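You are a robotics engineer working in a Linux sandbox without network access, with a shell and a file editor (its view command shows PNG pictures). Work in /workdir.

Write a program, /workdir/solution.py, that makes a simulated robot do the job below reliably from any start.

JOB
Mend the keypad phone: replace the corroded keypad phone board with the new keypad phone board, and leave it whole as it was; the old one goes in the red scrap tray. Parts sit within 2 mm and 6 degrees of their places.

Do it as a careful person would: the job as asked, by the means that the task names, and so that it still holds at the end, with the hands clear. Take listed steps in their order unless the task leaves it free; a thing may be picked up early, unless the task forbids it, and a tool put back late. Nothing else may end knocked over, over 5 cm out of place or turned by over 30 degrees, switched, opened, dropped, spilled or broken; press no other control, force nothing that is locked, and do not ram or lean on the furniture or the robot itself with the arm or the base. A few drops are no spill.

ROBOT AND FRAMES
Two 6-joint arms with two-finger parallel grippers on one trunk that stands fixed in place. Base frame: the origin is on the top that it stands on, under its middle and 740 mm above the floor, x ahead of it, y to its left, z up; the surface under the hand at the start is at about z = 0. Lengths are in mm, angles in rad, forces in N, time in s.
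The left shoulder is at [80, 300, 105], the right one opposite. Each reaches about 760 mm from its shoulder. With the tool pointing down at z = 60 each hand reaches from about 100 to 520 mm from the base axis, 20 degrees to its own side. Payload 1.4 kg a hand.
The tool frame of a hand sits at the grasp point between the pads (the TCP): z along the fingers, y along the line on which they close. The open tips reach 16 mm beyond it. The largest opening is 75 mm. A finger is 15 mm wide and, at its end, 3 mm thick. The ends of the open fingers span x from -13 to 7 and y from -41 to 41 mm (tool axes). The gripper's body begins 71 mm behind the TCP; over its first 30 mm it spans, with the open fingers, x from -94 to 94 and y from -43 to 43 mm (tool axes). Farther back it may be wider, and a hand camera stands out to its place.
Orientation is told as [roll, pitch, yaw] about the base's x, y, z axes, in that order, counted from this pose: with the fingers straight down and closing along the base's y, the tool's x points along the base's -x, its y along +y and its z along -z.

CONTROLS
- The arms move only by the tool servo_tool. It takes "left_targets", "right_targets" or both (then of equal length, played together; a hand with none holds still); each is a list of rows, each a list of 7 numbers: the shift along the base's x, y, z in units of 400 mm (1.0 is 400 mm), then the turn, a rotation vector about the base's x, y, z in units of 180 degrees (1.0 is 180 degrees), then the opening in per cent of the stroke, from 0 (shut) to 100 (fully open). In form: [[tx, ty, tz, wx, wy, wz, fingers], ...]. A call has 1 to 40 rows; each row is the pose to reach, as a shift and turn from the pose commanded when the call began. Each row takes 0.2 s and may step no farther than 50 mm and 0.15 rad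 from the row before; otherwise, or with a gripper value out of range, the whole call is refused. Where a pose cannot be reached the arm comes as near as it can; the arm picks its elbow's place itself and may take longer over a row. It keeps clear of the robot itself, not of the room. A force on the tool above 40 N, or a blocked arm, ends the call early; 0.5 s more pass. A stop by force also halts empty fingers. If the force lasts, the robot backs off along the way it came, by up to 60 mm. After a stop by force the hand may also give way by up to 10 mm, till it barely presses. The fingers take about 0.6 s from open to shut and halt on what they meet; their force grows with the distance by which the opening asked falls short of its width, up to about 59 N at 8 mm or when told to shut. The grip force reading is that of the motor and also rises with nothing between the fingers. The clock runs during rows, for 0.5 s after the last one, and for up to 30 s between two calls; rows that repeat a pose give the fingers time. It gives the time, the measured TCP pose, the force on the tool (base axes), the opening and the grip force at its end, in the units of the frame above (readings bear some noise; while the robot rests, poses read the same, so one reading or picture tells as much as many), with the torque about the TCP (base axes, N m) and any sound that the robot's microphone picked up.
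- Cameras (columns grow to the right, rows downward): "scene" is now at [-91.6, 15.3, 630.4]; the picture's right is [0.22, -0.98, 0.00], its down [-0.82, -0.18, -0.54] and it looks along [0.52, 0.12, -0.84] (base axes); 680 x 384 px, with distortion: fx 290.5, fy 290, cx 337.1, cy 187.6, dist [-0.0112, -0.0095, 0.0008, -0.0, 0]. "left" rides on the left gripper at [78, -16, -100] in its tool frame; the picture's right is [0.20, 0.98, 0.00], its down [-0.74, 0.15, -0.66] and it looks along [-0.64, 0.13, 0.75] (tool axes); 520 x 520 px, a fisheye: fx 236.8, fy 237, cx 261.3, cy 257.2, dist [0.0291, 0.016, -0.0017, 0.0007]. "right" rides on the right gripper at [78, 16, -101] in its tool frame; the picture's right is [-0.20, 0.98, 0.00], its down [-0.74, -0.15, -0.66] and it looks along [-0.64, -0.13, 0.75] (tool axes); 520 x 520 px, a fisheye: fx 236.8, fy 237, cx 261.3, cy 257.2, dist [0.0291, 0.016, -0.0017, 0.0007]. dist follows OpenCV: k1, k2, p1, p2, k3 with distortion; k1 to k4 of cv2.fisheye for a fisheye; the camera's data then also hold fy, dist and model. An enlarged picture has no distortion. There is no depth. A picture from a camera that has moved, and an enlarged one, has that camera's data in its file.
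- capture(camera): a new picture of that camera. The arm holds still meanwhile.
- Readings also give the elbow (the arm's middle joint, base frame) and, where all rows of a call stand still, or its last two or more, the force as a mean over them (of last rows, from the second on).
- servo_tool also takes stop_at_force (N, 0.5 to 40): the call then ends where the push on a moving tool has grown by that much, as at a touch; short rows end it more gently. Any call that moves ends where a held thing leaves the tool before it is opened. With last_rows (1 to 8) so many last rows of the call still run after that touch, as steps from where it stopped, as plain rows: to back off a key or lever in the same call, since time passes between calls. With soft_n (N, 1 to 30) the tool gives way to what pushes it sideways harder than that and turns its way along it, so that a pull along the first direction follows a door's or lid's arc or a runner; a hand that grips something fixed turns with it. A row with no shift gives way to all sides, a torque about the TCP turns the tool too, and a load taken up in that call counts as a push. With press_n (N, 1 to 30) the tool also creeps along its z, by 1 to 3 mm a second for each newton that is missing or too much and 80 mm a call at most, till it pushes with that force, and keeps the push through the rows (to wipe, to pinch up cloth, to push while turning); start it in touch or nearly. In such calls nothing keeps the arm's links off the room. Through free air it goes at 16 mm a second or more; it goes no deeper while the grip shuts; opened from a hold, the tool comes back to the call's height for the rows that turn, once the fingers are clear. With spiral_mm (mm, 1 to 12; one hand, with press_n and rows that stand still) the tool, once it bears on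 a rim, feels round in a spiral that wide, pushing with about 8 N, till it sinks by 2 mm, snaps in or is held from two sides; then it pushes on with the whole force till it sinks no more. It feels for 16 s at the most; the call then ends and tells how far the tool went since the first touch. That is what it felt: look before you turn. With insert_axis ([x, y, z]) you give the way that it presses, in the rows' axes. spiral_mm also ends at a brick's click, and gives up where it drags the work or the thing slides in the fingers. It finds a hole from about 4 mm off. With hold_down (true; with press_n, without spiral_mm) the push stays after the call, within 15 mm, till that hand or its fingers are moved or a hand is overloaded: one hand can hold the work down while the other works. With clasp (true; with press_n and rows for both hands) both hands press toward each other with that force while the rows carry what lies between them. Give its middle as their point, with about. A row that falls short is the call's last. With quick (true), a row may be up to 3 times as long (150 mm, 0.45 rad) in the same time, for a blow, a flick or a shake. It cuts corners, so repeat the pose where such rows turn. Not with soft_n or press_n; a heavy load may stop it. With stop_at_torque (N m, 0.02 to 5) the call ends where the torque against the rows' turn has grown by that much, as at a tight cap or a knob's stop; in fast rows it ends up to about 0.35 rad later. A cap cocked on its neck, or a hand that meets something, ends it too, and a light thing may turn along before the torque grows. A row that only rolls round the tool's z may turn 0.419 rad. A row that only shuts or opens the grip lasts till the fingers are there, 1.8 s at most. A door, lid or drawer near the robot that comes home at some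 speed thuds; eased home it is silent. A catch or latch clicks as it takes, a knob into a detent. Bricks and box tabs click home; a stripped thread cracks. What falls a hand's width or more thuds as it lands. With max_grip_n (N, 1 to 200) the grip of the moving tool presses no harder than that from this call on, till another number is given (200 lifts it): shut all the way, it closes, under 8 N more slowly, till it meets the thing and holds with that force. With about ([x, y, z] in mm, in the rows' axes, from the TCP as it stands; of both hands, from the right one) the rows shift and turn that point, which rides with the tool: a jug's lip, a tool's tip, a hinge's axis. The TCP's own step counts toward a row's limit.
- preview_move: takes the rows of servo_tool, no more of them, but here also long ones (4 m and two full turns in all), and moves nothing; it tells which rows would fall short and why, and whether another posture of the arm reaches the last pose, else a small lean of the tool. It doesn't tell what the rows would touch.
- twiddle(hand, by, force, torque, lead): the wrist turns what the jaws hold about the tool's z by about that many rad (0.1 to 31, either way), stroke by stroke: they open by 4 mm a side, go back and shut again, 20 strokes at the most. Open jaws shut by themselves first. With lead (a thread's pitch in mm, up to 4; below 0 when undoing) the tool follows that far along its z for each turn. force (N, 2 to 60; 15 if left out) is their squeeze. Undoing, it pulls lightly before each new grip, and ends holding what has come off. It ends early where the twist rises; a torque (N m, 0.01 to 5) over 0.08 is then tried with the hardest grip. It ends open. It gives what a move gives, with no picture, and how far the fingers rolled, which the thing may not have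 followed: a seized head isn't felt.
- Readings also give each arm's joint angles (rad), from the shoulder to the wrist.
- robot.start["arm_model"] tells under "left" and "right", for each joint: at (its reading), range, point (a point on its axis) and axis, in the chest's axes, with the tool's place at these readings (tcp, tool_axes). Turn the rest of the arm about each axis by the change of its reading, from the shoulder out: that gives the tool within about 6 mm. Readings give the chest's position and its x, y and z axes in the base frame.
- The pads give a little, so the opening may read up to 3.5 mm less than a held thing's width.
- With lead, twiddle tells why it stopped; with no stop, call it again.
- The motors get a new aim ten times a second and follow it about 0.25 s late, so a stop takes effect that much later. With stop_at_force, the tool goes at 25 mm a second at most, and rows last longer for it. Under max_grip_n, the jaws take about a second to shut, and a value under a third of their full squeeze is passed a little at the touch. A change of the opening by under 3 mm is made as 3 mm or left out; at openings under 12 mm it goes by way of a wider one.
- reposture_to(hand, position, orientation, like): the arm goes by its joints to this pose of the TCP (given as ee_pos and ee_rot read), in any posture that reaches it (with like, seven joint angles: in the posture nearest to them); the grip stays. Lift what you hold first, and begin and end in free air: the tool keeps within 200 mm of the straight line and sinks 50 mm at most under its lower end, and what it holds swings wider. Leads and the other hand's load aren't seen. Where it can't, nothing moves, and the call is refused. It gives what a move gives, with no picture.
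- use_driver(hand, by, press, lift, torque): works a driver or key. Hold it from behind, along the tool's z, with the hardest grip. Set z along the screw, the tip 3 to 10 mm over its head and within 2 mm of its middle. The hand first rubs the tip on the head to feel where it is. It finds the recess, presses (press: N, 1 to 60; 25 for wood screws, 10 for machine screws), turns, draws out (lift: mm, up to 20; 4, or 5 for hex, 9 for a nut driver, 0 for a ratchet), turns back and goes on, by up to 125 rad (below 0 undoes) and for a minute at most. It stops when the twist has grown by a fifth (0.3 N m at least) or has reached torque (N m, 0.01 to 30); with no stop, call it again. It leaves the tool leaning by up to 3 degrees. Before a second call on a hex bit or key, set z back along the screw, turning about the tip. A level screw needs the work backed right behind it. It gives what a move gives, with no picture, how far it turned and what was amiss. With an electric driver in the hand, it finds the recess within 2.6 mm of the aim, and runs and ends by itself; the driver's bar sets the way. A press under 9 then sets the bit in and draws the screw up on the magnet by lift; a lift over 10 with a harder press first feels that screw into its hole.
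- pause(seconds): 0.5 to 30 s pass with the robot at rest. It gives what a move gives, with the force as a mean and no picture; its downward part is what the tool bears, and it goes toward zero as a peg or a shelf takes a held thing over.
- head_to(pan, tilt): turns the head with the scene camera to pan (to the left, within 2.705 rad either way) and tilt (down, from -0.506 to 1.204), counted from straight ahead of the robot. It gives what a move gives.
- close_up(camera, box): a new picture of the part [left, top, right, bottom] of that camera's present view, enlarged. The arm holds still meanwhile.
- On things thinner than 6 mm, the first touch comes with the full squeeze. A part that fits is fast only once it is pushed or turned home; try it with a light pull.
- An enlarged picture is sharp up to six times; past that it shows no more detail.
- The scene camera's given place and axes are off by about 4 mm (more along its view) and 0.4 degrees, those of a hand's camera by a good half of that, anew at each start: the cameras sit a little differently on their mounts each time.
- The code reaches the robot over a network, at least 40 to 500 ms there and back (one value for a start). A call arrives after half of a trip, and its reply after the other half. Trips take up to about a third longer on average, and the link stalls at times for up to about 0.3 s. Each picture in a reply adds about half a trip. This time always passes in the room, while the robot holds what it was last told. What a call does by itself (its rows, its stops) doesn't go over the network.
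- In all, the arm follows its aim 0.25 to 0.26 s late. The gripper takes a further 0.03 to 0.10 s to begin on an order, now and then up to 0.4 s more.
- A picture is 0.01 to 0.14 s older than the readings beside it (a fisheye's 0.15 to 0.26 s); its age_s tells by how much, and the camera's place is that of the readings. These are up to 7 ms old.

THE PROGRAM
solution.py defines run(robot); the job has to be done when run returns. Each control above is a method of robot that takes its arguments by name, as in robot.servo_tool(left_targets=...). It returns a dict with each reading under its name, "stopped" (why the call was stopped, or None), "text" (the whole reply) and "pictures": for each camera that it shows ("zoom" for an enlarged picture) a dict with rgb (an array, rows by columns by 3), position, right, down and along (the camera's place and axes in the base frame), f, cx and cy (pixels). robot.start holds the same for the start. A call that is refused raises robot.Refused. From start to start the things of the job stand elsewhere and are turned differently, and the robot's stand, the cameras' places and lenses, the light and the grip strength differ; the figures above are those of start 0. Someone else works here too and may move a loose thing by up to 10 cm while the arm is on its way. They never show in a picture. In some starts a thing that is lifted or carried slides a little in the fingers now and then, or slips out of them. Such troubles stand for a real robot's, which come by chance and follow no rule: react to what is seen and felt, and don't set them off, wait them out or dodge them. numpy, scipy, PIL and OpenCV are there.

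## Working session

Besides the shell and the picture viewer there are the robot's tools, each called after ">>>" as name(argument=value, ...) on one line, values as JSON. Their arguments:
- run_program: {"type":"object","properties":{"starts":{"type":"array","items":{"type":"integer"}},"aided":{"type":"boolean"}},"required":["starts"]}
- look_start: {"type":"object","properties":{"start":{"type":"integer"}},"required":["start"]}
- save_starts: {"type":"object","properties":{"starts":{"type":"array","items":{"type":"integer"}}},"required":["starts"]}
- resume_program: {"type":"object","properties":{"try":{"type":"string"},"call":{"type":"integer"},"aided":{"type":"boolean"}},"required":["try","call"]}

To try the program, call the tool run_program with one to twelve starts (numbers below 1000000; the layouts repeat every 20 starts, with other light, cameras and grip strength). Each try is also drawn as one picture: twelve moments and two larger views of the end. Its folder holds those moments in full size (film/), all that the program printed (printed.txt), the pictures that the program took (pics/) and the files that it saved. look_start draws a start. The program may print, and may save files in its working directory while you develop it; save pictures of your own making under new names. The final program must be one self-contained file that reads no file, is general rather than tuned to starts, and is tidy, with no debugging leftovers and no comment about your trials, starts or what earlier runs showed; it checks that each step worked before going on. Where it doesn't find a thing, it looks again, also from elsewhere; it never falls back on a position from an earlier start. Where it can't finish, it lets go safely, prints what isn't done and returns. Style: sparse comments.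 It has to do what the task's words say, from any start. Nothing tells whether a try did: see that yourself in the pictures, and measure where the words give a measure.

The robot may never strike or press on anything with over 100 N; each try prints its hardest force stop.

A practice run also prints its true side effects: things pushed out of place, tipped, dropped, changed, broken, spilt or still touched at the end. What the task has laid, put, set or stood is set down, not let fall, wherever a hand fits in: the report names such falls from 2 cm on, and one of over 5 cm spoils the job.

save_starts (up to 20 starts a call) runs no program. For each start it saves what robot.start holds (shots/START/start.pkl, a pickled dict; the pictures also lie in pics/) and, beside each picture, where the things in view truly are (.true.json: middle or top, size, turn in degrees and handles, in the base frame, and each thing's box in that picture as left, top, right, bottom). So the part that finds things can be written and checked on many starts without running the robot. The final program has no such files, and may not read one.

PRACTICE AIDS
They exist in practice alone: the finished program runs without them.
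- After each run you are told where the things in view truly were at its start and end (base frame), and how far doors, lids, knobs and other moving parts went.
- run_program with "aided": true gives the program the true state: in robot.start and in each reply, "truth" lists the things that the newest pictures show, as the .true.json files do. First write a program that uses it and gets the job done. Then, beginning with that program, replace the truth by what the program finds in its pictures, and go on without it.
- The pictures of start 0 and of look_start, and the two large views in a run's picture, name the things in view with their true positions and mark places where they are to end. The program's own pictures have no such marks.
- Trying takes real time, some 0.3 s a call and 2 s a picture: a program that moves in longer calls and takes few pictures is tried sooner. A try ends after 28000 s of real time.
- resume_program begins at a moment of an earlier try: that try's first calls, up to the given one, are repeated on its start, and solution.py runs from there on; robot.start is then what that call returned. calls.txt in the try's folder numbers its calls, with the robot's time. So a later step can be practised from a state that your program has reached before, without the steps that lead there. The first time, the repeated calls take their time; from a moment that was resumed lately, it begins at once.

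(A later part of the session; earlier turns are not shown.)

```bash
cd /workdir; sed -n 300,600p src/e_job.py; cat dev/hook.py dev/x5.py
```

```text
    def seat_back(self):
        """Lets the guides lead the held back into its place, and presses it home."""
        hand = self.left
        self.line_up(19, 1.5)
        self.line_up(12.5, 1.0)
        touch = moved(hand.aim, gap(self.over_place(-2), hand.read))
        firm = hand.bent(touch, (0, 0, -6))
        hand.play(hand.path(touch, 1.5) + hand.shake(touch, 1, 6) + hand.path(firm, 3, touch) + hand.shake(firm))
        self.measure(hand, self.clamp, self.back)
        if not self.is_home(self.back, slack=4.5):
            raise Setback('the back has not gone between the guides')
        self.press(touch, 28)
        self.stack = self.back.top

    def lies_home(self, part, slack):
        """Looks whether a part lies in its place; a doubtful look is repeated from higher up."""
        hand = self.left
        for again in (False, True):
            if again:
                self.raise_by(8)
            hand.seen[part] = hand.seen[self.clamp]
            with suppress(Setback):
                self.measure(hand, self.clamp, part)
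                if self.is_home(part, slack):
                    return True
        return False

    def back_in_clamp(self):
        elsewhere = self.back in self.left.seen and norm(self.place_of(self.back)[:2, 3]) > 20
        return not self.held and not elsewhere and self.lies_home(self.back, slack=3.5)

    # ---- opening the phone

    def brace_pose(self, y, z):
        """The right tool slanting in from the side, with its tips at (y, z) over the clamp's plate."""
        clamp = self.right.seen[self.clamp]
        tips = apply(clamp, (-24, y, z))
        away = tips - self.right.model['point'][0]
        askew = wrap(math.atan2(away[1], away[0]) - math.pi / 2 - yaw_of(clamp))
        swivel = np.clip(min(-0.3, 0.3 * askew), askew - 0.26, askew + 1.0)
        axes = clamp[:3, :3] @ rot((0, 0, swivel)) @ rot((math.pi / 4, 0, 0)) @ DOWN
        return pose(tips, axes) @ pose((0, 0, -TIP))

    def brace(self):
        """Holds the clamp down with the right fingertips, since the clips are stronger than its weight."""
        hand = self.right
        self.unbrace()
        self.move_to(PARK['left'])
        hand.seen[self.clamp] = levelled(self.left.seen[self.clamp])
        hand.seen[self.clamp][2, 3] = 0
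        hand.grip = 75
        hand.travel(self.brace_pose(-40, 90), 90)
        if not self.glance(hand, self.clamp, hand.seen[self.clamp]):
            raise Setback('the right hand does not see the clamp')
        self.measure(hand, self.clamp, rough=True)
        hand.grip = 0
        for y, z, within in ((-42, 45, 2.0), (-33, 24, 1.0)):
            hand.settle(self.brace_pose(y, z), within)
            self.measure(hand, self.clamp)
        touch = moved(hand.aim, gap(self.brace_pose(-31.5, PLATE), hand.read))
        self.braced = True
        hand.play(hand.path(touch, 2) + hand.shake(touch, 0.5, 8))
        hand.go(hand.bent(touch, (0, 0, -11)), pace=4)
        if hand.force[2] < 5:
            raise Setback('the right hand does not bear on the clamp')

    def unbrace(self):
        hand = self.right
        if self.braced:
            hand.go(self.brace_pose(-33, PLATE + 4), pace=5)
            hand.go(self.brace_pose(-44, 34), pace=5)
            self.braced = False
        if self.clamp in hand.seen:
            hand.travel(PARK['right'], 80)
            del hand.seen[self.clamp]

    def pull(self):
        """Pulls harder and harder, aslant and off the middle, which peels the frame and not the shell."""
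        hand, start, level = self.left, self.left.aim, self.left.read[2, 3]
        side, self.pulls = (1, 1, -1)[self.pulls % 3], self.pulls + 1
        slant = hand.seen[self.clamp][:3, :3] @ (0, 0.3 * side, 1)
        for force in range(5, 31):
            hand.go(hand.bent(start, force * slant, (0, 12 * side, TIP - 3)))
            self.check_grip()
            if hand.read[2, 3] > level + 11:
                return
        raise Setback('the frame does not let go')

    def board_shows(self):
        """Whether a board lies open in the clamp, judged past the side of the held back."""
        hand = self.left
        self.stack = self.old.top
        self.move_to(self.over_place(CARRY_HEIGHT - SEAT, sideways=45))
        self.measure(hand, self.clamp, self.back)
        T = hand.in_camera(hand.seen[self.clamp])
        shot = hand.shoot(apply(T, self.clamp.body()))
        tones = TopView(shot, inv(T), (-26, -8), (60, 50), self.old.top).tones
        return (tones['green'] + tones['gold'])[20:30, 21:39].mean() > 0.3

    def open_phone(self):
        """Pulls frame, battery and cover off as one. If the shell comes along, it is pressed back first."""
        self.find_clamp()
        if self.back_in_clamp():
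            self.brace()
            self.hover(self.left.seen[self.clamp])
            self.measure(self.left, self.clamp, self.back)
            self.grasp(self.back, self.clamp)
            self.pull()
        else:
            self.fetch(self.back)
        opened = self.board_shows()
        self.unbrace()
        if not opened:
            self.carry_to_clamp()
            self.seat_back()
            self.release()
            raise Setback('the shell came out of the clamp with the frame')

    def lay_aside(self, part):
        self.fetch(part)
        spot = self.free_spot()
        self.move_to(lifted(spot @ inv(self.in_hand), 30))
        self.measure(self.left, part)
        self.set_down(spot @ inv(self.in_hand))
        self.measure(self.left, part)

    # ---- the boards

    def old_board_in_tray(self):
        hand, board = self.left, self.old
        self.measure(hand, self.tray, board)
        corners = apply(inv(hand.seen[self.tray]) @ hand.seen[board], board.body())
        return (abs(corners[:, :2]) < self.tray.half).all() and corners[:, 2].mean() < 20

    def scrap_old_board(self):
        hand, board = self.left, self.old
        hand.seen.setdefault(board, hand.seen[self.clamp])
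        if not self.held:
            self.find(board)
            if norm(hand.seen[board][:2, 3] - hand.seen.get(self.tray, pose())[:2, 3]) < 50:
                if self.old_board_in_tray():
                    return
            self.take(board)
        self.find(self.tray)
        for height in (38, 26):
            tray = hand.seen[self.tray]
            goal = hand.leaning(tray @ flat(0, 0, 8 + height - SEAT) @ inv(self.in_hand), tray[:3, 0])
            if height > 30:
                hand.settle(goal, 2.5)
                self.measure(hand, self.tray, board)
        lean = math.acos(min(1, (goal @ self.in_hand)[:3, 2] @ tray[:3, 2]))
        self.set_down(lifted(goal, 2 - height + board.half[1] * math.sin(lean)), room=7)
        hand.seen[board] = hand.seen[self.tray] @ flat(0, 0, 8 - SEAT)
        if not self.old_board_in_tray():
            raise Setback('the corroded board is not inside the tray')

    def work_onto_pins(self):
        """Rests the board lightly on the pins and shifts it until they enter its holes."""
        hand = self.left
        aim = moved(hand.aim, gap(self.over_place(-2), hand.read))
        for _ in range(8):
            hand.play(hand.path(aim, 1.0) + hand.shake(aim))
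            self.measure(hand, self.clamp, self.new)
            if offset(self.place_of(self.new))[1] < 1.4:
                return
            aim = moved(aim, gap(self.over_place(0), hand.read) * (0.7, 0.7, 0, 0.5, 0.5, 0.5) - (0, 0, 0.3, 0, 0, 0))
        raise Setback('the pins do not enter the new board')

    def fit_new_board(self):
        self.fetch_by_middle(self.new)
        self.find_clamp()
        self.carry_to_clamp()
        self.line_up(14, 1.5)
        self.line_up(6, 0.9)
        self.work_onto_pins()
        self.release()
        if not self.lies_home(self.new, slack=1.7):
            raise Setback('the new board is not on its pins')

    # ---- closing the phone

    def press_cover(self, force):
        hand = self.left
        hand.grip = 0
        hand.settle(hand.seen[self.clamp] @ self.tool(self.back.top + 6), 1.5)
        hand.go(lifted(hand.aim, -7), pace=2)
        self.press(hand.aim, force)
        self.raise_by(22, pace=5)
        hand.jaws(60)
        self.measure(hand, self.clamp, self.back)

    def close_phone(self):
        hand = self.left
        if not self.back_in_clamp():
            self.fetch_by_middle(self.back)
            self.find_clamp()
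            self.carry_to_clamp()
            hand.snaps = 0
            self.seat_back()
            self.release()
        for force in (30, 33, 35):
            before = hand.snaps
            self.press_cover(force)
            if self.is_home(self.back) and hand.snaps == before > 0:
                return
        if not self.is_home(self.back):
            raise Setback('the back has not snapped home')

    # ---- the whole

    def clear_left(self):
        """Raises the left hand; it keeps what it holds, unless that is in its seat."""
        hand = self.left
        if self.held is self.back:
            hand.seen[self.back] = hand.read @ self.in_hand
            if self.is_home(self.back, slack=6):
                hand.go(hand.read, pace=5)
                self.stack = self.back.top
                self.release()
        if not self.held:
            hand.jaws(max(hand.opening, 56))
        hand.go(hand.at_least(hand.aim, self.floor + (CARRY_HEIGHT if self.held else EMPTY_HEIGHT)), pace=6)

    def try_each(self, *steps):
        for step in steps:
            with suppress(Trouble, self.robot.Refused):
                step()

    def recover(self):
        self.try_each(self.check_grip, self.clear_left, self.unbrace)

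    def attempt(self, step, tries=10):
        for left in reversed(range(tries)):
            try:
                return step()
            except (Setback, self.robot.Refused) as setback:
                if not left:
                    raise Trouble(setback)
                print(f'{setback}; trying again')
                self.recover()

    def prepare(self):
        for hand in self.hands:
            for _ in range(3):
                if hand.calibrate():
                    break
                hand.go(moved(hand.aim, np.array([-40.0, 20, 0, 0, 0, 0])))
        self.survey(self.clamp, self.new, self.tray)

    def withdraw(self):
        self.recover()
        self.try_each(lambda: self.held and self.lay_aside(self.held), lambda: self.move_to(PARK['left']))

    def run(self):
        steps = [('find the things', self.prepare),
                 ('open the phone', self.open_phone),
                 ('lay its back aside', lambda: self.lay_aside(self.back)),
                 ('scrap the corroded board', self.scrap_old_board),
                 ('fit the new board', self.fit_new_board),
                 ('close the phone', self.close_phone)]
        try:
            while steps:
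                self.attempt(steps[0][1])
                del steps[0]
            print('The phone is mended.')
        except Trouble as trouble:
            print(f'Stopped, as {trouble}. Not done: {", ".join(name for name, _ in steps)}.')
        self.withdraw()


def run(robot):
    Repair(robot).run()


np.set_printoptions(precision=2, suppress=True, linewidth=200)
import pickle, traceback
LOG=[]; OUT=open('trace.txt','w'); STATE=dict(n=0,t=0,truth={})
def T_(*a): print(f"[{STATE['n']} {STATE['t']:.0f}s]",*a,file=OUT,flush=True)
def deg(T): return np.r_[apply(T,(0,0,SEAT))-(0,0,SEAT),np.degrees(rotvec(T))]
class Spy:
    def __init__(s,r): s.r=r; s.start=r.start; s.Refused=r.Refused
    def __getattr__(s,name):
        f=getattr(s.r,name)
        def g(**k):
            r=f(**k); STATE['n']+=1; STATE['t']=r.get('time_s',STATE['t'])
            if r.get('stopped'): T_('STOPPED',r['stopped']); print('STOP',STATE['n'],r['stopped'][:90])
            if 'left_ee_pos' in r: STATE['last']=r
            for sd in ('left','right'):
                if sd+'_wrist_force' in r: STATE[sd]=np.array(r[sd+'_wrist_force'])
            if r.get('heard'): T_('HEARD',r['heard'])
            for key in r:
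                if 'out of reach' in key: T_('REACH',r[key]); print('REACH',STATE['n'],r[key][:90])
            for p in r.get('pictures',{}).values(): STATE['pic']=p
            for x in r.get('truth',[]):
                if 'centre' in x:
                    v=(*x['centre'],x['yaw'],x['tilt'])
                    if x['name'] in STATE['truth'] and name!='servo_tool' and np.abs(np.subtract(v,STATE['truth'][x['name']])).max()>2.5: T_('   truth',x['name'],v)
                    if x['name'] not in STATE['truth'] or np.abs(np.subtract(v,STATE['truth'][x['name']])).max()>2.5: STATE['truth'][x['name']]=v
            return r
        return g
def wrapm(cls,name,after=None,enter=False):
    f=getattr(cls,name)
    def g(s,*a,**k):
        names=[getattr(x,'name',getattr(x,'side',x if np.isscalar(x) else '')) for x in a]
        if enter: T_('>',name,*names)
        try: r=f(s,*a,**k)
        except Trouble as e:
            T_('!',name,*names,e); raise
        if after: after(s,r,*a,**k)
        return r
    setattr(cls,name,g)
_search=search_shape; FITS=[]
def search_shape(shot,shape,T,doubt,*a,**k):
    f=_search(shot,shape,T,doubt,*a,**k); FITS.append(f'{f.share:.2f}/{f.count}')
    LOG.append(dict(n=STATE['n'],pic=STATE['pic'],T0=T,T=f.T,share=f.share,size=len(shape.points),others=k.get('others',()),blocked=np.packbits(shot.blocked))); return f
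def m_after(s,r,hand,*things,**k):
    t=things[0]; rel=inv(hand.seen[t])@hand.read
    x=f" rel {deg(inv(hand.seen[t])@hand.seen[things[1]])}" if len(things)>1 else ''
    h=f" inhand {deg(s.tool(s.held.bite)@s.in_hand)}" if s.held in things else ''
    T_('  m',hand.side[0],[t.name[:5] for t in things],*FITS,'tip',apply(rel,(0,0,16)),np.degrees(rotvec(rel[:3,:3]@DOWN)).round(1),x,h,'f',STATE.get(hand.side),'op',hand.opening); FITS.clear()
wrapm(Repair,'measure',m_after)
wrapm(Repair,'glance',lambda s,r,hand,t,a:T_('  glance',hand.side,t.name,r,hand.seen[t][:3,3] if r else '',round(math.degrees(yaw_of(hand.seen[t]))) if r else '',STATE.get('sc')))
wrapm(Repair,'survey',lambda s,r,*t:T_('survey',[(x.name,s.mapped[x][:2,3],round(math.degrees(yaw_of(s.mapped[x])))) for x in t if x in s.mapped],r))
wrapm(TopView,'matches',lambda s,r,*a:STATE.update(sc=STATE.get('sc',[])[-8:]+[round(r[0][0],2)]))
wrapm(Hand,'calibrate',lambda s,r:(T_('calib',s.side,r,*FITS,s.mount[:3,3]),FITS.clear()))
wrapm(Repair,'brace',lambda s,r:T_('  bear',apply(inv(s.right.seen[s.clamp])@s.right.read,(0,0,16)),s.right.seen[s.clamp][:3,:3].T@STATE['right']))
wrapm(Repair,'board_shows',lambda s,r:(T_('shows',r),print('F' if r else 'S',end=' ')))
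wrapm(Repair,'free_spot',lambda s,r:T_('spot',r[:3,3],math.degrees(yaw_of(r))))
wrapm(Repair,'press',lambda s,r,t,f:T_('pressed',f,s.left.snaps,STATE['left']))
wrapm(Repair,'raise_by',lambda s,r,*a,**k:T_('  raise',a,(s.left.aim-s.left.read)[:3,3],STATE['left']))
for _n in ('open_phone','lay_aside','scrap_old_board','fit_new_board','close_phone','find','fetch','carry_to_clamp','unbrace','grasp','line_up','set_down','release','brace','seat_back','work_onto_pins','press_cover','withdraw','recover','search','pull'): wrapm(Repair,_n,enter=True)
_go=Hand.go
def go(s,goal,*a,**k):
    _go(s,goal,*a,**k)
    if s.side=='left' and traceback.extract_stack()[-2].name=='pull': T_('  pull',round(s.aim[2,3]-s.read[2,3],1),round(s.read[2,3],1),STATE['left'].round(1)); STATE['pull']=STATE.get('pull',[])[-1:]+[round(-float(STATE['left'][2]),1)]
Hand.go=go
wrapm(Repair,'pull',lambda s,r,*a:print(round(STATE['pull'][0]),end=''))
_run=run
def run(robot):
    try: _run(Spy(robot))
    except Exception: traceback.print_exc(file=OUT); print('CRASH',traceback.format_exc()[-400:])
    finally: OUT.close(); pickle.dump(LOG,open('log.pkl','wb'))

_travel=Hand.travel
def travel(s,goal,level):
    n=STATE['n']; _travel(s,goal,level); g=gap(s.aim,s.read); T_('  travel',s.side[0],s.read[:3,3].round(),'miss',g[:3].round(1),np.degrees(g[3:]).round(1),'calls',STATE['n']-n)
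Hand.travel=travel
wrapm(Repair,'find_clamp',lambda s,r:T_('  lean',round(math.degrees(s.lean)),'floor',round(s.floor,1)))

# fault injection: the robot itself lets go of a part once, at a chosen moment
import os
class X(Repair):
    FAULTS=[]
    def drop(self,tag,shift=(0,0,0),yaw=0):
        if tag not in self.FAULTS or not self.held: return
        self.FAULTS.remove(tag); L=self.left; T_('DROP',tag); print('DROP',tag)
        L.go(moved(L.aim,np.r_[shift,0,0,yaw])); g=L.grip
        L.play([L.aim]*4+[L.aim]*6,[62]*4+[0]*6) if False else (L.jaws(62,rest=4),L.go(lifted(L.aim,14)),L.jaws(0,rest=6))
        self.check_grip()
    def find(self,thing):
        if self.held is self.old and thing is self.tray:
            self.drop('old_clamp',(6,14,0),0.2); self.drop('old_mat',(0,-115,10),0.2)
        if self.held is self.new and thing is self.clamp: self.drop('new_mat',(-20,90,0),0.3)
        return Repair.find(self,thing)
    def line_up(self,h,w):
        if self.held is self.new: self.drop('new_clamp',(-8,-10,-8),-0.15)
        if self.held is self.back: self.drop('back_clamp',(10,-12,-6),0.25)
        return Repair.line_up(self,h,w)
    def free_spot(self):
        self.drop('back_open',(0,20,0),0.1)
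        return Repair.free_spot(self)
def _run(robot):
    r=X(robot); r.FAULTS=['old_mat','new_mat','back_open'] if round(robot.start['left_ee_pos'][0]*10)%2 else ['old_clamp','new_clamp','back_clamp']
    r.FAULTS=['old_mat','new_mat','back_open','old_clamp','new_clamp','back_clamp']; r.run()
```

```bash
cd /workdir; cut -c1-200 runs/035_start202/trace.txt | sed -n '/fit_new_board/,$p' | head -130; sed -n 215,240p runs/035_start202/calls.txt | cut -c1-160
```

```text
[204 472s] > fit_new_board
[204 472s] > fetch new board
[204 472s] > find new board
[205 481s]   travel l [326. 342.  84.] miss [1.6 0.3 1.4] [-0.1  0.1 -0.1] calls 1
[206 481s]   glance left new board True [324.47 332.75  -5.67] 0 [0.63, 0.66, 0.78, 0.89, 0.91, 0.9, 0.86, 0.8, 0.75]
[207 481s]   m l ['new b'] 0.95/293 0.72/223 tip [-2.63  7.82 77.41] [ 0.4 -6.  -1.8]   f [ 0.9 -0.5  0.2] op 55.8
[207 481s] > grasp new board
[209 489s]   m l ['new b'] 0.97/300 tip [-1.38  1.15 36.91] [ 0.1 -3.9  0.1]   f [-0.4  0.4  0.2] op 51.8
[211 493s]   m l ['new b'] 0.99/305 tip [-0.06 -0.87 27.19] [-0.  -4.1 -0.3]   f [ 0.4 -1.2  0. ] op 51.8
[217 512s]   m l ['new b'] 0.98/301 tip [-0.33 -0.4  21.34] [-0.1 -3.9  0.2]   f [ 2.1 -0.3  0. ] op 51.8
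[221 524s]   m l ['new b'] 0.98/303 tip [-0.06 -0.32 20.7 ] [-0.1 -4.   0. ]   f [-0.1 -0.1 -0.1] op 51.8
[223 529s]   raise (16,) [2.43 0.62 3.49] [ 0.5  0.3 -1.9]
[224 529s]   m l ['new b'] 0.97/249 tip [ 0.02 -0.11 20.97] [-0.1 -4.  -0.2]   inhand [-0.03  0.11 -0.37  0.08  0.    0.18] f [ 0.5  0.3 -1.9] op 42.5
[224 529s] > find phone clamp
[225 534s] STOPPED stopped in row 12 (left hand): the held thing left the tool; the commanded pose is now the measured one
[225 534s] ! find phone clamp a move of the left arm was cut short
[225 534s] ! find_clamp a move of the left arm was cut short
[225 534s] ! fit_new_board a move of the left arm was cut short
[225 534s] > recover
[227 538s] > unbrace
[227 538s] > fit_new_board
[227 538s] > fetch new board
[227 538s] > find new board
[229 541s]   travel l [416. 157.  87.] miss [-0.3  0.1 -1.3] [0.2 0.1 0.1] calls 2
[230 541s]   glance left new board True [412.93 158.9  -11.19] -25 [0.77, 0.88, 0.94, 0.93, 0.9, 0.86, 0.8, 0.75, 0.69]
[231 541s]   m l ['new b'] 0.89/274 0.89/275 0.67/206 tip [ 1.46 -3.2  89.03] [ 1.4 -6.   2. ]   f [ 1.4 -0.8 -0.2] op 56.2
[231 541s] > grasp new board
[234 554s]   m l ['new b'] 0.94/290 tip [-2.29 -0.56 36.42] [-0.  -3.9 -0.1]   f [ 0.3 -0.2 -0.4] op 52.2
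[240 573s]   m l ['new b'] 0.94/291 tip [-1.41 -0.59 35.93] [-0.5 -3.9 -0.2]   f [ 3.7 -0.3  6.5] op 52.2
[246 592s]   m l ['new b'] 0.95/292 tip [-1.35 -0.73 36.04] [ 0.1 -3.9  0. ]   f [ 0.4  0.8 11.5] op 52.1
[252 612s]   m l ['new b'] 0.94/291 tip [-1.23 -0.84 35.87] [-0.1 -3.8  0.1]   f [ 0.8  0.1 10.1] op 52.1
[258 631s]   m l ['new b'] 0.93/285 tip [-0.91 -0.95 35.95] [-0.3 -4.2 -0.3]   f [ 1.  -0.5 10.3] op 52.2
[258 631s] ! grasp new board the fingers find no room beside the new board
[258 631s] ! fetch new board the fingers find no room beside the new board
[258 631s] ! fit_new_board the fingers find no room beside the new board
[258 631s] > recover
[260 636s] > unbrace
[260 636s] > fit_new_board
[260 636s] > fetch new board
[260 636s] > find new board
[261 638s]   travel l [414. 159.  82.] miss [-0.   0.5  0.1] [ 0.2 -0.1  0.5] calls 1
[262 638s]   glance left new board True [413.29 159.2  -18.79] -25 [0.67, 0.73, 0.85, 0.95, 0.94, 0.9, 0.86, 0.82, 0.75]
[263 638s]   m l ['new b'] 0.90/277 0.91/279 0.67/207 tip [-1.02 -1.89 83.39] [ 1.1 -5.9 -0.5]   f [ 1.3 -0.1  0.2] op 56.2
[263 638s] > grasp new board
[268 657s]   m l ['new b'] 0.94/288 tip [-0.18 -1.53 38.67] [ 0.2 -4.2 -0.1]   f [ 1.5 -0.3  1. ] op 52.2
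[274 676s]   m l ['new b'] 0.94/289 tip [ 0.09 -0.92 35.67] [-0.5 -4.2 -0. ]   f [ 2.  -0.9  9.2] op 52.2
[280 696s]   m l ['new b'] 0.95/292 tip [ 0.06 -0.93 35.82] [-0.3 -4.5  0.1]   f [-0.5 -0.4 11.4] op 52.2
[286 715s]   m l ['new b'] 0.93/287 tip [ 0.07 -0.97 35.97] [-0.4 -4.   0.1]   f [-1.2  0.1  9.2] op 52.1
[292 734s]   m l ['new b'] 0.95/292 tip [ 0.2  -1.06 36.08] [ 0.1 -3.9  0. ]   f [-1.2  1.7 10.4] op 52.1
[292 734s] ! grasp new board the fingers find no room beside the new board
[292 734s] ! fetch new board the fingers find no room beside the new board
[292 734s] ! fit_new_board the fingers find no room beside the new board
[292 734s] > recover
[294 739s] > unbrace
[294 739s] > fit_new_board
[294 739s] > fetch new board
[294 739s] > find new board
[295 741s]   travel l [415. 161.  84.] miss [-0.7  0.2 -1. ] [ 0.5 -0.2  0.1] calls 1
[296 741s]   glance left new board True [413.68 158.4  -18.4 ] -25 [0.67, 0.75, 0.87, 0.95, 0.94, 0.91, 0.87, 0.81, 0.75]
[297 741s]   m l ['new b'] 0.89/274 0.89/275 0.64/197 tip [-0.98 -0.04 85.71] [ 0.7 -5.8 -0. ]   f [ 0.7 -0.1  1. ] op 56.2
[297 741s] > grasp new board
[299 752s]   m l ['new b'] 0.84/259 0.84/258 tip [-31.69  -0.45  39.58] [ 0.  -3.6  0.1]   f [-0.6  0.6  0. ] op 52.1
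[305 772s]   m l ['new b'] 0.83/256 0.83/256 tip [-30.83  -0.74  36.29] [-0.3 -3.7  0.1]   f [0.6 0.6 8.6] op 52.1
[311 792s]   m l ['new b'] 0.87/269 tip [-30.91  -0.89  36.7 ] [-0.4 -4.1 -0. ]   f [-1.6  1.8 11. ] op 52.1
[317 811s]   m l ['new b'] 0.81/251 0.81/250 tip [-30.51  -0.94  36.34] [ 0.  -4.3  0.1]   f [-3.1  2.1 10.7] op 52.1
[323 831s]   m l ['new b'] 0.87/267 tip [-30.42  -1.1   36.44] [ 0.  -4.  -0.1]   f [-1.1  1.5 12.3] op 52.1
[323 831s] ! grasp new board the fingers find no room beside the new board
[323 831s] ! fetch new board the fingers find no room beside the new board
[323 831s] ! fit_new_board the fingers find no room beside the new board
[323 831s] > recover
[325 837s] > unbrace
[325 837s] > fit_new_board
[325 837s] > fetch new board
[325 837s] > find new board
[326 839s]   travel l [414. 160.  86.] miss [ 0.8 -0.2 -3.4] [0.3 0.3 0.3] calls 1
[327 839s]   glance left new board True [411.98 159.39 -14.29] -25 [0.66, 0.72, 0.83, 0.94, 0.96, 0.92, 0.87, 0.83, 0.77]
[328 839s]   m l ['new b'] 0.89/274 0.89/275 0.66/203 tip [-1.62 -1.1  88.36] [ 1.1 -6.3 -0.3]   f [-1.5  0.5 -1. ] op 56.2
[328 839s] > grasp new board
[330 849s]   m l ['new b'] 0.95/292 tip [29.23 -1.03 37.65] [-0.  -4.  -0.1]   f [-0.5  0.4  0.1] op 52.1
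[336 868s]   m l ['new b'] 0.95/292 tip [30.26 -0.9  36.21] [-0.3 -4.1 -0.2]   f [1.1 0.1 6.2] op 52.0
[342 887s]   m l ['new b'] 0.93/286 tip [30.09 -0.84 36.25] [-0.4 -4.4  0.3]   f [-5.5  1.7  7.1] op 52.1
[348 906s]   m l ['new b'] 0.93/287 tip [30.23 -0.89 36.26] [-0.1 -4.3  0. ]   f [-0.4  0.   9.3] op 52.1
[354 926s]   m l ['new b'] 0.94/289 tip [30.25 -0.91 36.14] [-0.4 -4.4  0.1]   f [-0.6  0.   8.9] op 52.1
[354 926s] ! grasp new board the fingers find no room beside the new board
[354 926s] ! fetch new board the fingers find no room beside the new board
[354 926s] ! fit_new_board the fingers find no room beside the new board
[354 926s] > recover
[356 931s] > unbrace
[356 931s] > fit_new_board
[356 931s] > fetch new board
[356 931s] > find new board
[357 933s]   travel l [415. 161.  84.] miss [-0.7 -0.4 -1.8] [ 0.3  0.  -0.1] calls 1
[358 933s]   glance left new board True [413.37 159.78 -17.78] -25 [0.67, 0.76, 0.88, 0.97, 0.95, 0.9, 0.85, 0.81, 0.75]
[359 933s]   m l ['new b'] 0.88/271 0.89/274 0.65/201 tip [-1.01 -0.33 86.12] [ 1.2 -5.9  0. ]   f [ 0.9 -0.1  0.2] op 56.2
[359 933s] > grasp new board
[361 943s]   m l ['new b'] 0.95/293 tip [-1.03 -0.73 36.09] [ 0.1 -4.  -0.1]   f [ 1.3 -0.8 -0.1] op 52.1
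[367 962s]   m l ['new b'] 0.94/291 tip [-0.82 -0.86 35.78] [-0.4 -3.9  0.1]   f [-0.9  2.3  6. ] op 52.0
[373 981s]   m l ['new b'] 0.95/293 tip [-0.67 -0.98 35.82] [-0.2 -4.1 -0. ]   f [-0.3  1.1 10.6] op 52.0
[379 1001s]   m l ['new b'] 0.93/286 tip [-0.57 -1.09 35.95] [-0.1 -4.  -0.1]   f [-0.4  0.6 11.5] op 52.0
[385 1020s]   m l ['new b'] 0.95/294 tip [-0.43 -1.17 36.01] [ 0.  -4.2 -0. ]   f [-1.7  0.8  9.5] op 52.0
[385 1020s] ! grasp new board the fingers find no room beside the new board
[385 1020s] ! fetch new board the fingers find no room beside the new board
[385 1020s] ! fit_new_board the fingers find no room beside the new board
[385 1020s] > recover
[387 1026s] > unbrace
[387 1026s] > fit_new_board
[387 1026s] > fetch new board
[387 1026s] > find new board
[388 1027s]   travel l [415. 159.  85.] miss [-0.8  1.3 -1.5] [0.3 0.2 0.1] calls 1
[389 1027s]   glance left new board True [415.23 159.9  -18.91] -25 [0.68, 0.73, 0.85, 0.94, 0.95, 0.92, 0.87, 0.81, 0.76]
[390 1027s]   m l ['new b'] 0.91/279 0.67/207 tip [-0.31 -1.8  86.67] [ 1.1 -6.1 -0.1]   f [1.2 0.4 0.2] op 56.0
[390 1027s] > grasp new board
[393 1039s]   m l ['new b'] 0.93/287 tip [-1.93 -1.83 38.55] [-0.  -3.7 -0.1]   f [-1.3  0.1  0.3] op 52.0
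[399 1058s]   m l ['new b'] 0.94/290 tip [-0.88 -1.64 35.87] [-0.3 -4.1 -0.1]   f [-2.4  0.6  6.1] op 52.1
[405 1077s]   m l ['new b'] 0.92/283 tip [-0.61 -1.63 35.79] [-0.5 -3.8 -0.3]   f [ 0.  -0.5 10.4] op 52.1
[411 1096s]   m l ['new b'] 0.94/289 tip [-0.76 -1.61 35.82] [-0.5 -4.   0.2]   f [-0.2  0.5 10. ] op 52.1
[417 1116s]   m l ['new b'] 0.94/288 tip [-0.66 -1.65 36.06] [ 0.1 -3.9  0.1]   f [ 1.1 -0.6 10.9] op 52.0
[417 1116s] ! grasp new board the fingers find no room beside the new board
[417 1116s] ! fetch new board the fingers find no room beside the new board
[417 1116s] ! fit_new_board the fingers find no room beside the new board
[417 1116s] > recover
[419 1122s] > unbrace
[419 1122s] > fit_new_board
[419 1122s] > fetch new board
[419 1122s] > find new board
[420 1123s]   travel l [415. 161.  84.] miss [-0.5  0.1 -2.6] [0.2 0.1 0.1] calls 1
[421 1123s]   glance left new board True [413.75 158.27 -18.72] -25 [0.67, 0.74, 0.86, 0.94, 0.95, 0.91, 0.87, 0.81, 0.75]
[422 1123s]   m l ['new b'] 0.88/270 0.87/269 0.64/197 tip [-1.08 -0.15 85.47] [ 1.2 -5.9 -0. ]   f [1.1 0.  1. ] op 56.0
[422 1123s] > grasp new board
[424 1133s]   m l ['new b'] 0.85/261 0.85/261 tip [-31.17  -1.61  39.89] [-0.2 -3.7 -0.2]   f [-0.4 -0.3 -0.4] op 52.0
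215 508.5 s servo_tool
216 512.2 s servo_tool
217 512.5 s close_up
218 516.5 s servo_tool
219 520.2 s servo_tool
220 524.0 s servo_tool
221 524.2 s close_up
222 527.2 s servo_tool
223 529.4 s servo_tool
224 529.6 s close_up
225 534.0 s servo_tool
226 536.1 s servo_tool
227 537.9 s servo_tool
228 539.0 s servo_tool
229 540.6 s servo_tool
230 540.9 s capture
231 543.4 s close_up
232 550.2 s servo_tool
233 554.0 s servo_tool
234 554.2 s close_up
235 558.2 s servo_tool
236 562.0 s servo_tool
237 565.8 s servo_tool
238 569.5 s servo_tool
239 573.2 s servo_tool
240 573.4 s close_up
```

```bash
cd /workdir; ls dev; cat dev/x4.py | head -50; grep -l "resume\|start.pkl" dev/*; cat dev/see.py; head -12 runs/035_start202/trace.txt | cut -c1-200
```

```text
ba.py
ba1.pkl
base.py
common.py
dbg.py
e1.py
e10.py
e11.py
e12.py
e2.py
e3.py
e4.py
e5.py
e6.py
e7.py
e8.py
e9.py
fing.pkl
fing2.pkl
fitpar.py
geo.py
good8.pkl
hand0.py
hook.py
kin.py
lib.py
mk.sh
models0.py
mont.py
see.py
show.py
t1.py
t10.py
t11.py
t2.py
t20.py
t3.py
t4.py
t5.py
t6.py
t7.py
t8.py
t9.py
w1.py
w10.py
w11.py
w2.py
w3.py
w4.py
w5.py
w6.py
w7.py
w8.py
w9.py
x1.py
x2.py
x3.py
x4.py
x5.py

class X(Repair):
    def tug(self,kind):
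        hand=self.left; start,level=hand.aim,hand.read[2,3]; axes=hand.seen[self.clamp][:3,:3]; o=[]
        px,py,fx,fy=dict(G=(20,0,.3,0),g=(-20,0,-.3,0),H=(0,12,0,.3),h=(0,-12,0,-.3),C=(30,0,0,0))[kind]
        for f in np.arange(4,27,1.0):
            r=STATE['last']; F=axes.T@np.array(r['left_wrist_force']); M=axes.T@np.array(r['left_moment']); z=hand.read[2,3]
            hand.go(hand.bent(start,axes@(fx*f,fy*f,f),(-px,py,13))); self.check_grip()
            h=STATE['last'].get('heard')
            T_('  tug',kind,f,(hand.read[2,3]-level).round(1),(axes.T@hand.force).round(1),(axes.T@np.array(STATE['last']['left_moment'])).round(2))
            if h: o.append(f"{f:.0f}{''.join(w.strip()[0] for w in str(h).split(','))}")
            if hand.read[2,3]>level+9: break
        j=inv(hand.seen[self.clamp])@hand.read@self.in_hand
        hand.go(lifted(start,34),pace=6)
        return f"{kind} {' '.join(o)} F{F.round().astype(int).tolist()} M{(100*M).round().astype(int).tolist()} j{deg(j).round().astype(int).tolist()}".replace(', ',',')
    def run(self):
        L=self.left; self.prepare(); self.find_clamp(); self.lean+=math.radians(4); self.back_in_clamp(); self.brace()
        self.hover(L.seen[self.clamp])
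        for kind in 'GgHhCGgHhG':
            try:
                self.measure(L,self.clamp,self.back); self.grasp(self.back,self.clamp)
                s=self.tug(kind); print(s,end=' '); self.board_shows(); print('%.1f'%deg(self.tool(self.back.bite)@self.in_hand)[4],end=' ')
                self.carry_to_clamp(); L.snaps=0; self.seat_back(); self.release(); self.press_cover(30); print('sn',L.snaps)
            except Setback as e:
                print(e)
                with suppress(Setback): self.recover()
                self.attempt(self.close_phone); self.brace(); self.hover(L.seen[self.clamp])
def _run(robot): X(robot).run()
dev/kin.py
dev/t4.py
dev/w7.py
dev/w9.py
exec(open('dev/lib.py').read())
import os
SH={len(s.points):s for s in (make_clamp().shape,make_back().shape,make_board('').shape,make_tray().shape,finger_outline(75))}
def shot_of(e):
    s=Shot(e['pic']); s.blocked=np.unpackbits(e['blocked'])[:s.blocked.size].reshape(s.blocked.shape); 
    return s.reduced('red') if e['size']==len(make_tray().shape.points) else s
if __name__=='__main__':
  ims=[]; sc=float(sys.argv[2])
  for arg in sys.argv[3:]:
    run,ns=arg.split(':'); a,b=run.split('_'); log=pickle.load(open(f'runs/{a}_start{b}/log.pkl','rb'))
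    for n in map(int,ns.split(',')):
      es=[e for e in log if e['n']==n]
      if not es: print('none',n); continue
      im=cv2.resize(es[0]['pic']['rgb'],None,fx=sc,fy=sc,interpolation=cv2.INTER_CUBIC)
      for size in {e['size'] for e in es}:
        e=max((e for e in es if e['size']==size),key=lambda e:e['share']); sh=SH[size]; s=shot_of(e); T=e['T']
        if os.environ.get('G'): im=overlay(e['pic'],e['T0'],sh,e['others'],sc,(255,0,255),im)
        vis=sh.visible(inv(T)[:3,3],e['others'])&s.sees(s.project(apply(T,sh.points)))
        if vis.sum()<3: continue
        q=apply(T,sh.points[vis]); uv,nm,off,st=s.edges_near(q,sh.along[vis]@T[:3,:3].T,0.6)
        good=((abs(off)<np.maximum(1,0.25*s.f/q[:,2:]))&(st>0.08)).any(1)
        for (u,v),g in zip((uv+.5)*sc-.5,good): cv2.circle(im,(int(round(u)),int(round(v))),0 if sc<1.2 and g else 1,(0,255,0) if g else (255,0,0),-1)
      cv2.putText(im,f"{n} "+' '.join(f"{e['share']:.2f}" for e in es),(4,14),0,.5,(255,255,0),1); ims.append(im)
  tile(ims,int(sys.argv[1]))
[1 0s] calib left True 0.98/157 [ 79.43 -14.96 -99.53]
[2 0s] calib right True 0.99/158 [  82.5    16.41 -106.27]
[4 0s] survey [('phone clamp', array([398.,  88.]), -25), ('new board', array([340., 338.]), 0), ('scrap tray', array([ 348., -112.]), 0)] True
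[4 0s] > open_phone
[4 0s] > find phone clamp
[5 6s]   travel l [399.  87.  84.] miss [-1.   1.3  0.3] [0.2 0.4 0.1] calls 1
[6 6s]   glance left phone clamp True [386.  92.   6.] -25 [0.54, 0.61, 0.73, 0.99, 1.12, 0.86, 0.57, 0.41, 0.29]
[7 6s]   m l ['phone'] 0.96/651 tip [12.65 -0.85 66.59] [ 0.5 -1.7 -0.8]   f [-1.9  1.  -1.8] op 75.0
[7 6s]   lean 4 floor 1.4
[8 6s]   m l ['phone', 'back '] 0.98/659 1.00/213 tip [12.56 -0.99 66.22] [ 0.7 -2.  -0.9]  rel [-0.21 -0.04  0.13 -0.11 -0.41 -0.05]  f [-1.9  1.  -1.8] op 75.0
[8 6s] > brace
[8 6s] > unbrace
```

```bash
cd /workdir; python3 dev/see.py 2 1 035_202:231,240; ls shots | head -30
```

```text
0
1
10
11
12
13
14
15
16
17
18
19
2
3
4
5
6
7
8
9
```

View /workdir/pics/m.png

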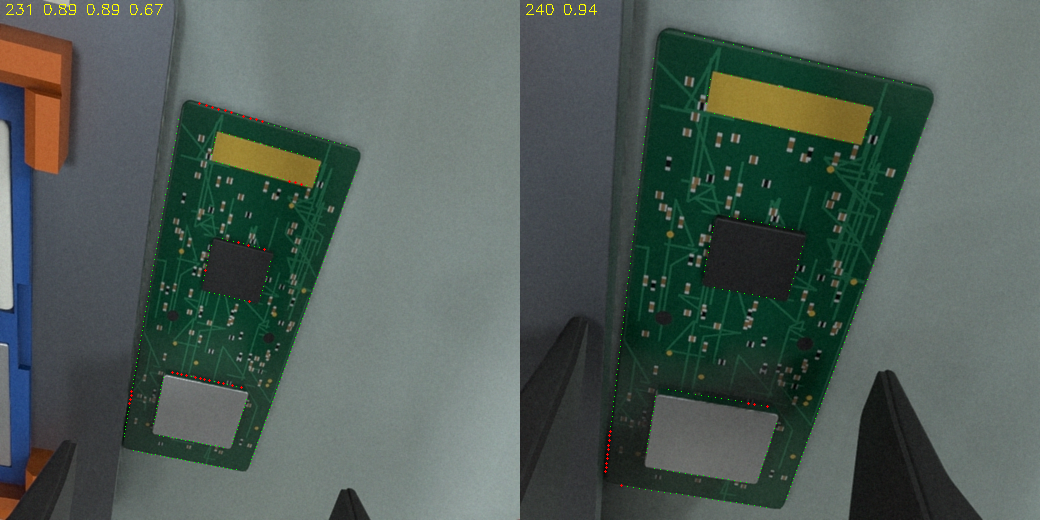

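```bash
cd /workdir; grep -B3 "left the tool" runs/03[0-5]*/trace.txt runs/02*/trace.txt | cut -c1-170 | grep -v "^--" | awk 'NR%4==0 || NR%4==3' | head -70; grep -c . /dev/null; sed -n 1,40p dev/w9.py | cut -c1-200
```

```text
runs/031_start117/trace.txt-[65 117s] spot [283.67  60.22 -18.8 ] -0.0022951937249732707
runs/031_start117/trace.txt:[66 120s] STOPPED stopped in row 9 (left hand): the held thing left the tool; the commanded pose is now the measured one
runs/032_start114/trace.txt-[60 121s]   tug B 22.0 4.3 [  1.4  -1.3 -17.9] [ 0.02  0.01 -0.03]
runs/032_start114/trace.txt:[61 123s] STOPPED stopped in row 6 (left hand): the held thing left the tool; the commanded pose is now the measured one
runs/032_start114/trace.txt-[428 882s]   tug B 19.0 2.9 [  2.3  -0.2 -16.8] [0.07 0.09 0.01]
runs/032_start114/trace.txt:[429 884s] STOPPED stopped in row 2 (left hand): the held thing left the tool; the commanded pose is now the measured one
runs/034_start0/trace.txt-[212 503s] > find scrap tray
runs/034_start0/trace.txt:[213 505s] STOPPED stopped in row 2 (left hand): the held thing left the tool; the commanded pose is now the measured one
runs/035_start201/trace.txt-[152 309s]   m l ['phone', 'new b'] 0.96/248 1.00/527 tip [ 1.46 -0.85 27.04] [-0.2 -0.1 -0.1]  rel [ 1.25 -0.63  5.68 -0.06 -0.13 -0.17]  inh
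runs/035_start201/trace.txt:[153 312s] STOPPED stopped in row 7 (left hand): the held thing left the tool; the commanded pose is now the measured one
runs/035_start201/trace.txt-[225 474s] > carry_to_clamp
runs/035_start201/trace.txt:[226 477s] STOPPED stopped in row 6 (left hand): the held thing left the tool; the commanded pose is now the measured one
runs/035_start202/trace.txt-[56 139s]   pull 16.7 52.9 [-1.3 -3.7 -3.6]
runs/035_start202/trace.txt:[57 141s] STOPPED stopped in row 4 (left hand): the held thing left the tool; the commanded pose is now the measured one
runs/035_start202/trace.txt-[196 462s]   m l ['scrap'] 0.92/113 tip [-1.72 64.76 49.37] [-0.1 -5.6 -2.1]   f [-1.1  2.  -1.3] op 42.4
runs/035_start202/trace.txt:[197 466s] STOPPED stopped in row 5 (left hand): the held thing left the tool; the commanded pose is now the measured one
runs/035_start202/trace.txt-[224 529s] > find phone clamp
runs/035_start202/trace.txt:[225 534s] STOPPED stopped in row 12 (left hand): the held thing left the tool; the commanded pose is now the measured one
runs/028_start4/trace.txt-[118 205s]   m l ['scrap'] 0.77/138 tip [-21.32  45.79  71.88] [  8.3 -27.5  32.3]   f [ 0.5 -0.6  0.2] op 42.3
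runs/028_start4/trace.txt:[119 212s] STOPPED stopped in row 17 (left hand): the held thing left the tool; the commanded pose is now the measured one
0
exec(open('dev/kin.py').read().split("if __name__")[0])
exec(open('src/e_job.py').read())
st=pickle.load(open('shots/15/start.pkl','rb'))
class R: start=st
J=Repair(R); h=J.right
h.seen[J.clamp]=flat(363,74,0,math.radians(53))
for y,z in ((-50,85),(-50,70),(-42,45),(-30,21)):
    G=J.brace_pose(y,z); q,e,m=ik('right',G); print(y,z,G[:3,3],q,round(e,1),round(m,2),'cam',(G@h.mount)[:3,3])
for f in sorted(glob.glob('runs/022_start15/pics/*.json'))[:14]:
    if 'true' in f: continue
    j=json.load(open(f)); print(f[-16:],j.get('position'),j.get('model'),j.get('f'))
def rd(f):
    j=json.load(open(f)); return camera_pose({k:np.array(v) for k,v in j.items()})@inv(h.mount)
for f,C,yz in (('012_right',flat(362,70,0,math.radians(51)),(-50,85)),('014_zoom',flat(365.5,90,0,math.radians(55)),(-50,70))):
    T=rd(f'runs/022_start15/pics/{f}.json'); h.seen[J.clamp]=C; g=gap(J.brace_pose(*yz),T); print(f,T[:3,3],g[:3],np.degrees(g[3:]),ik('right',T)[0])
```

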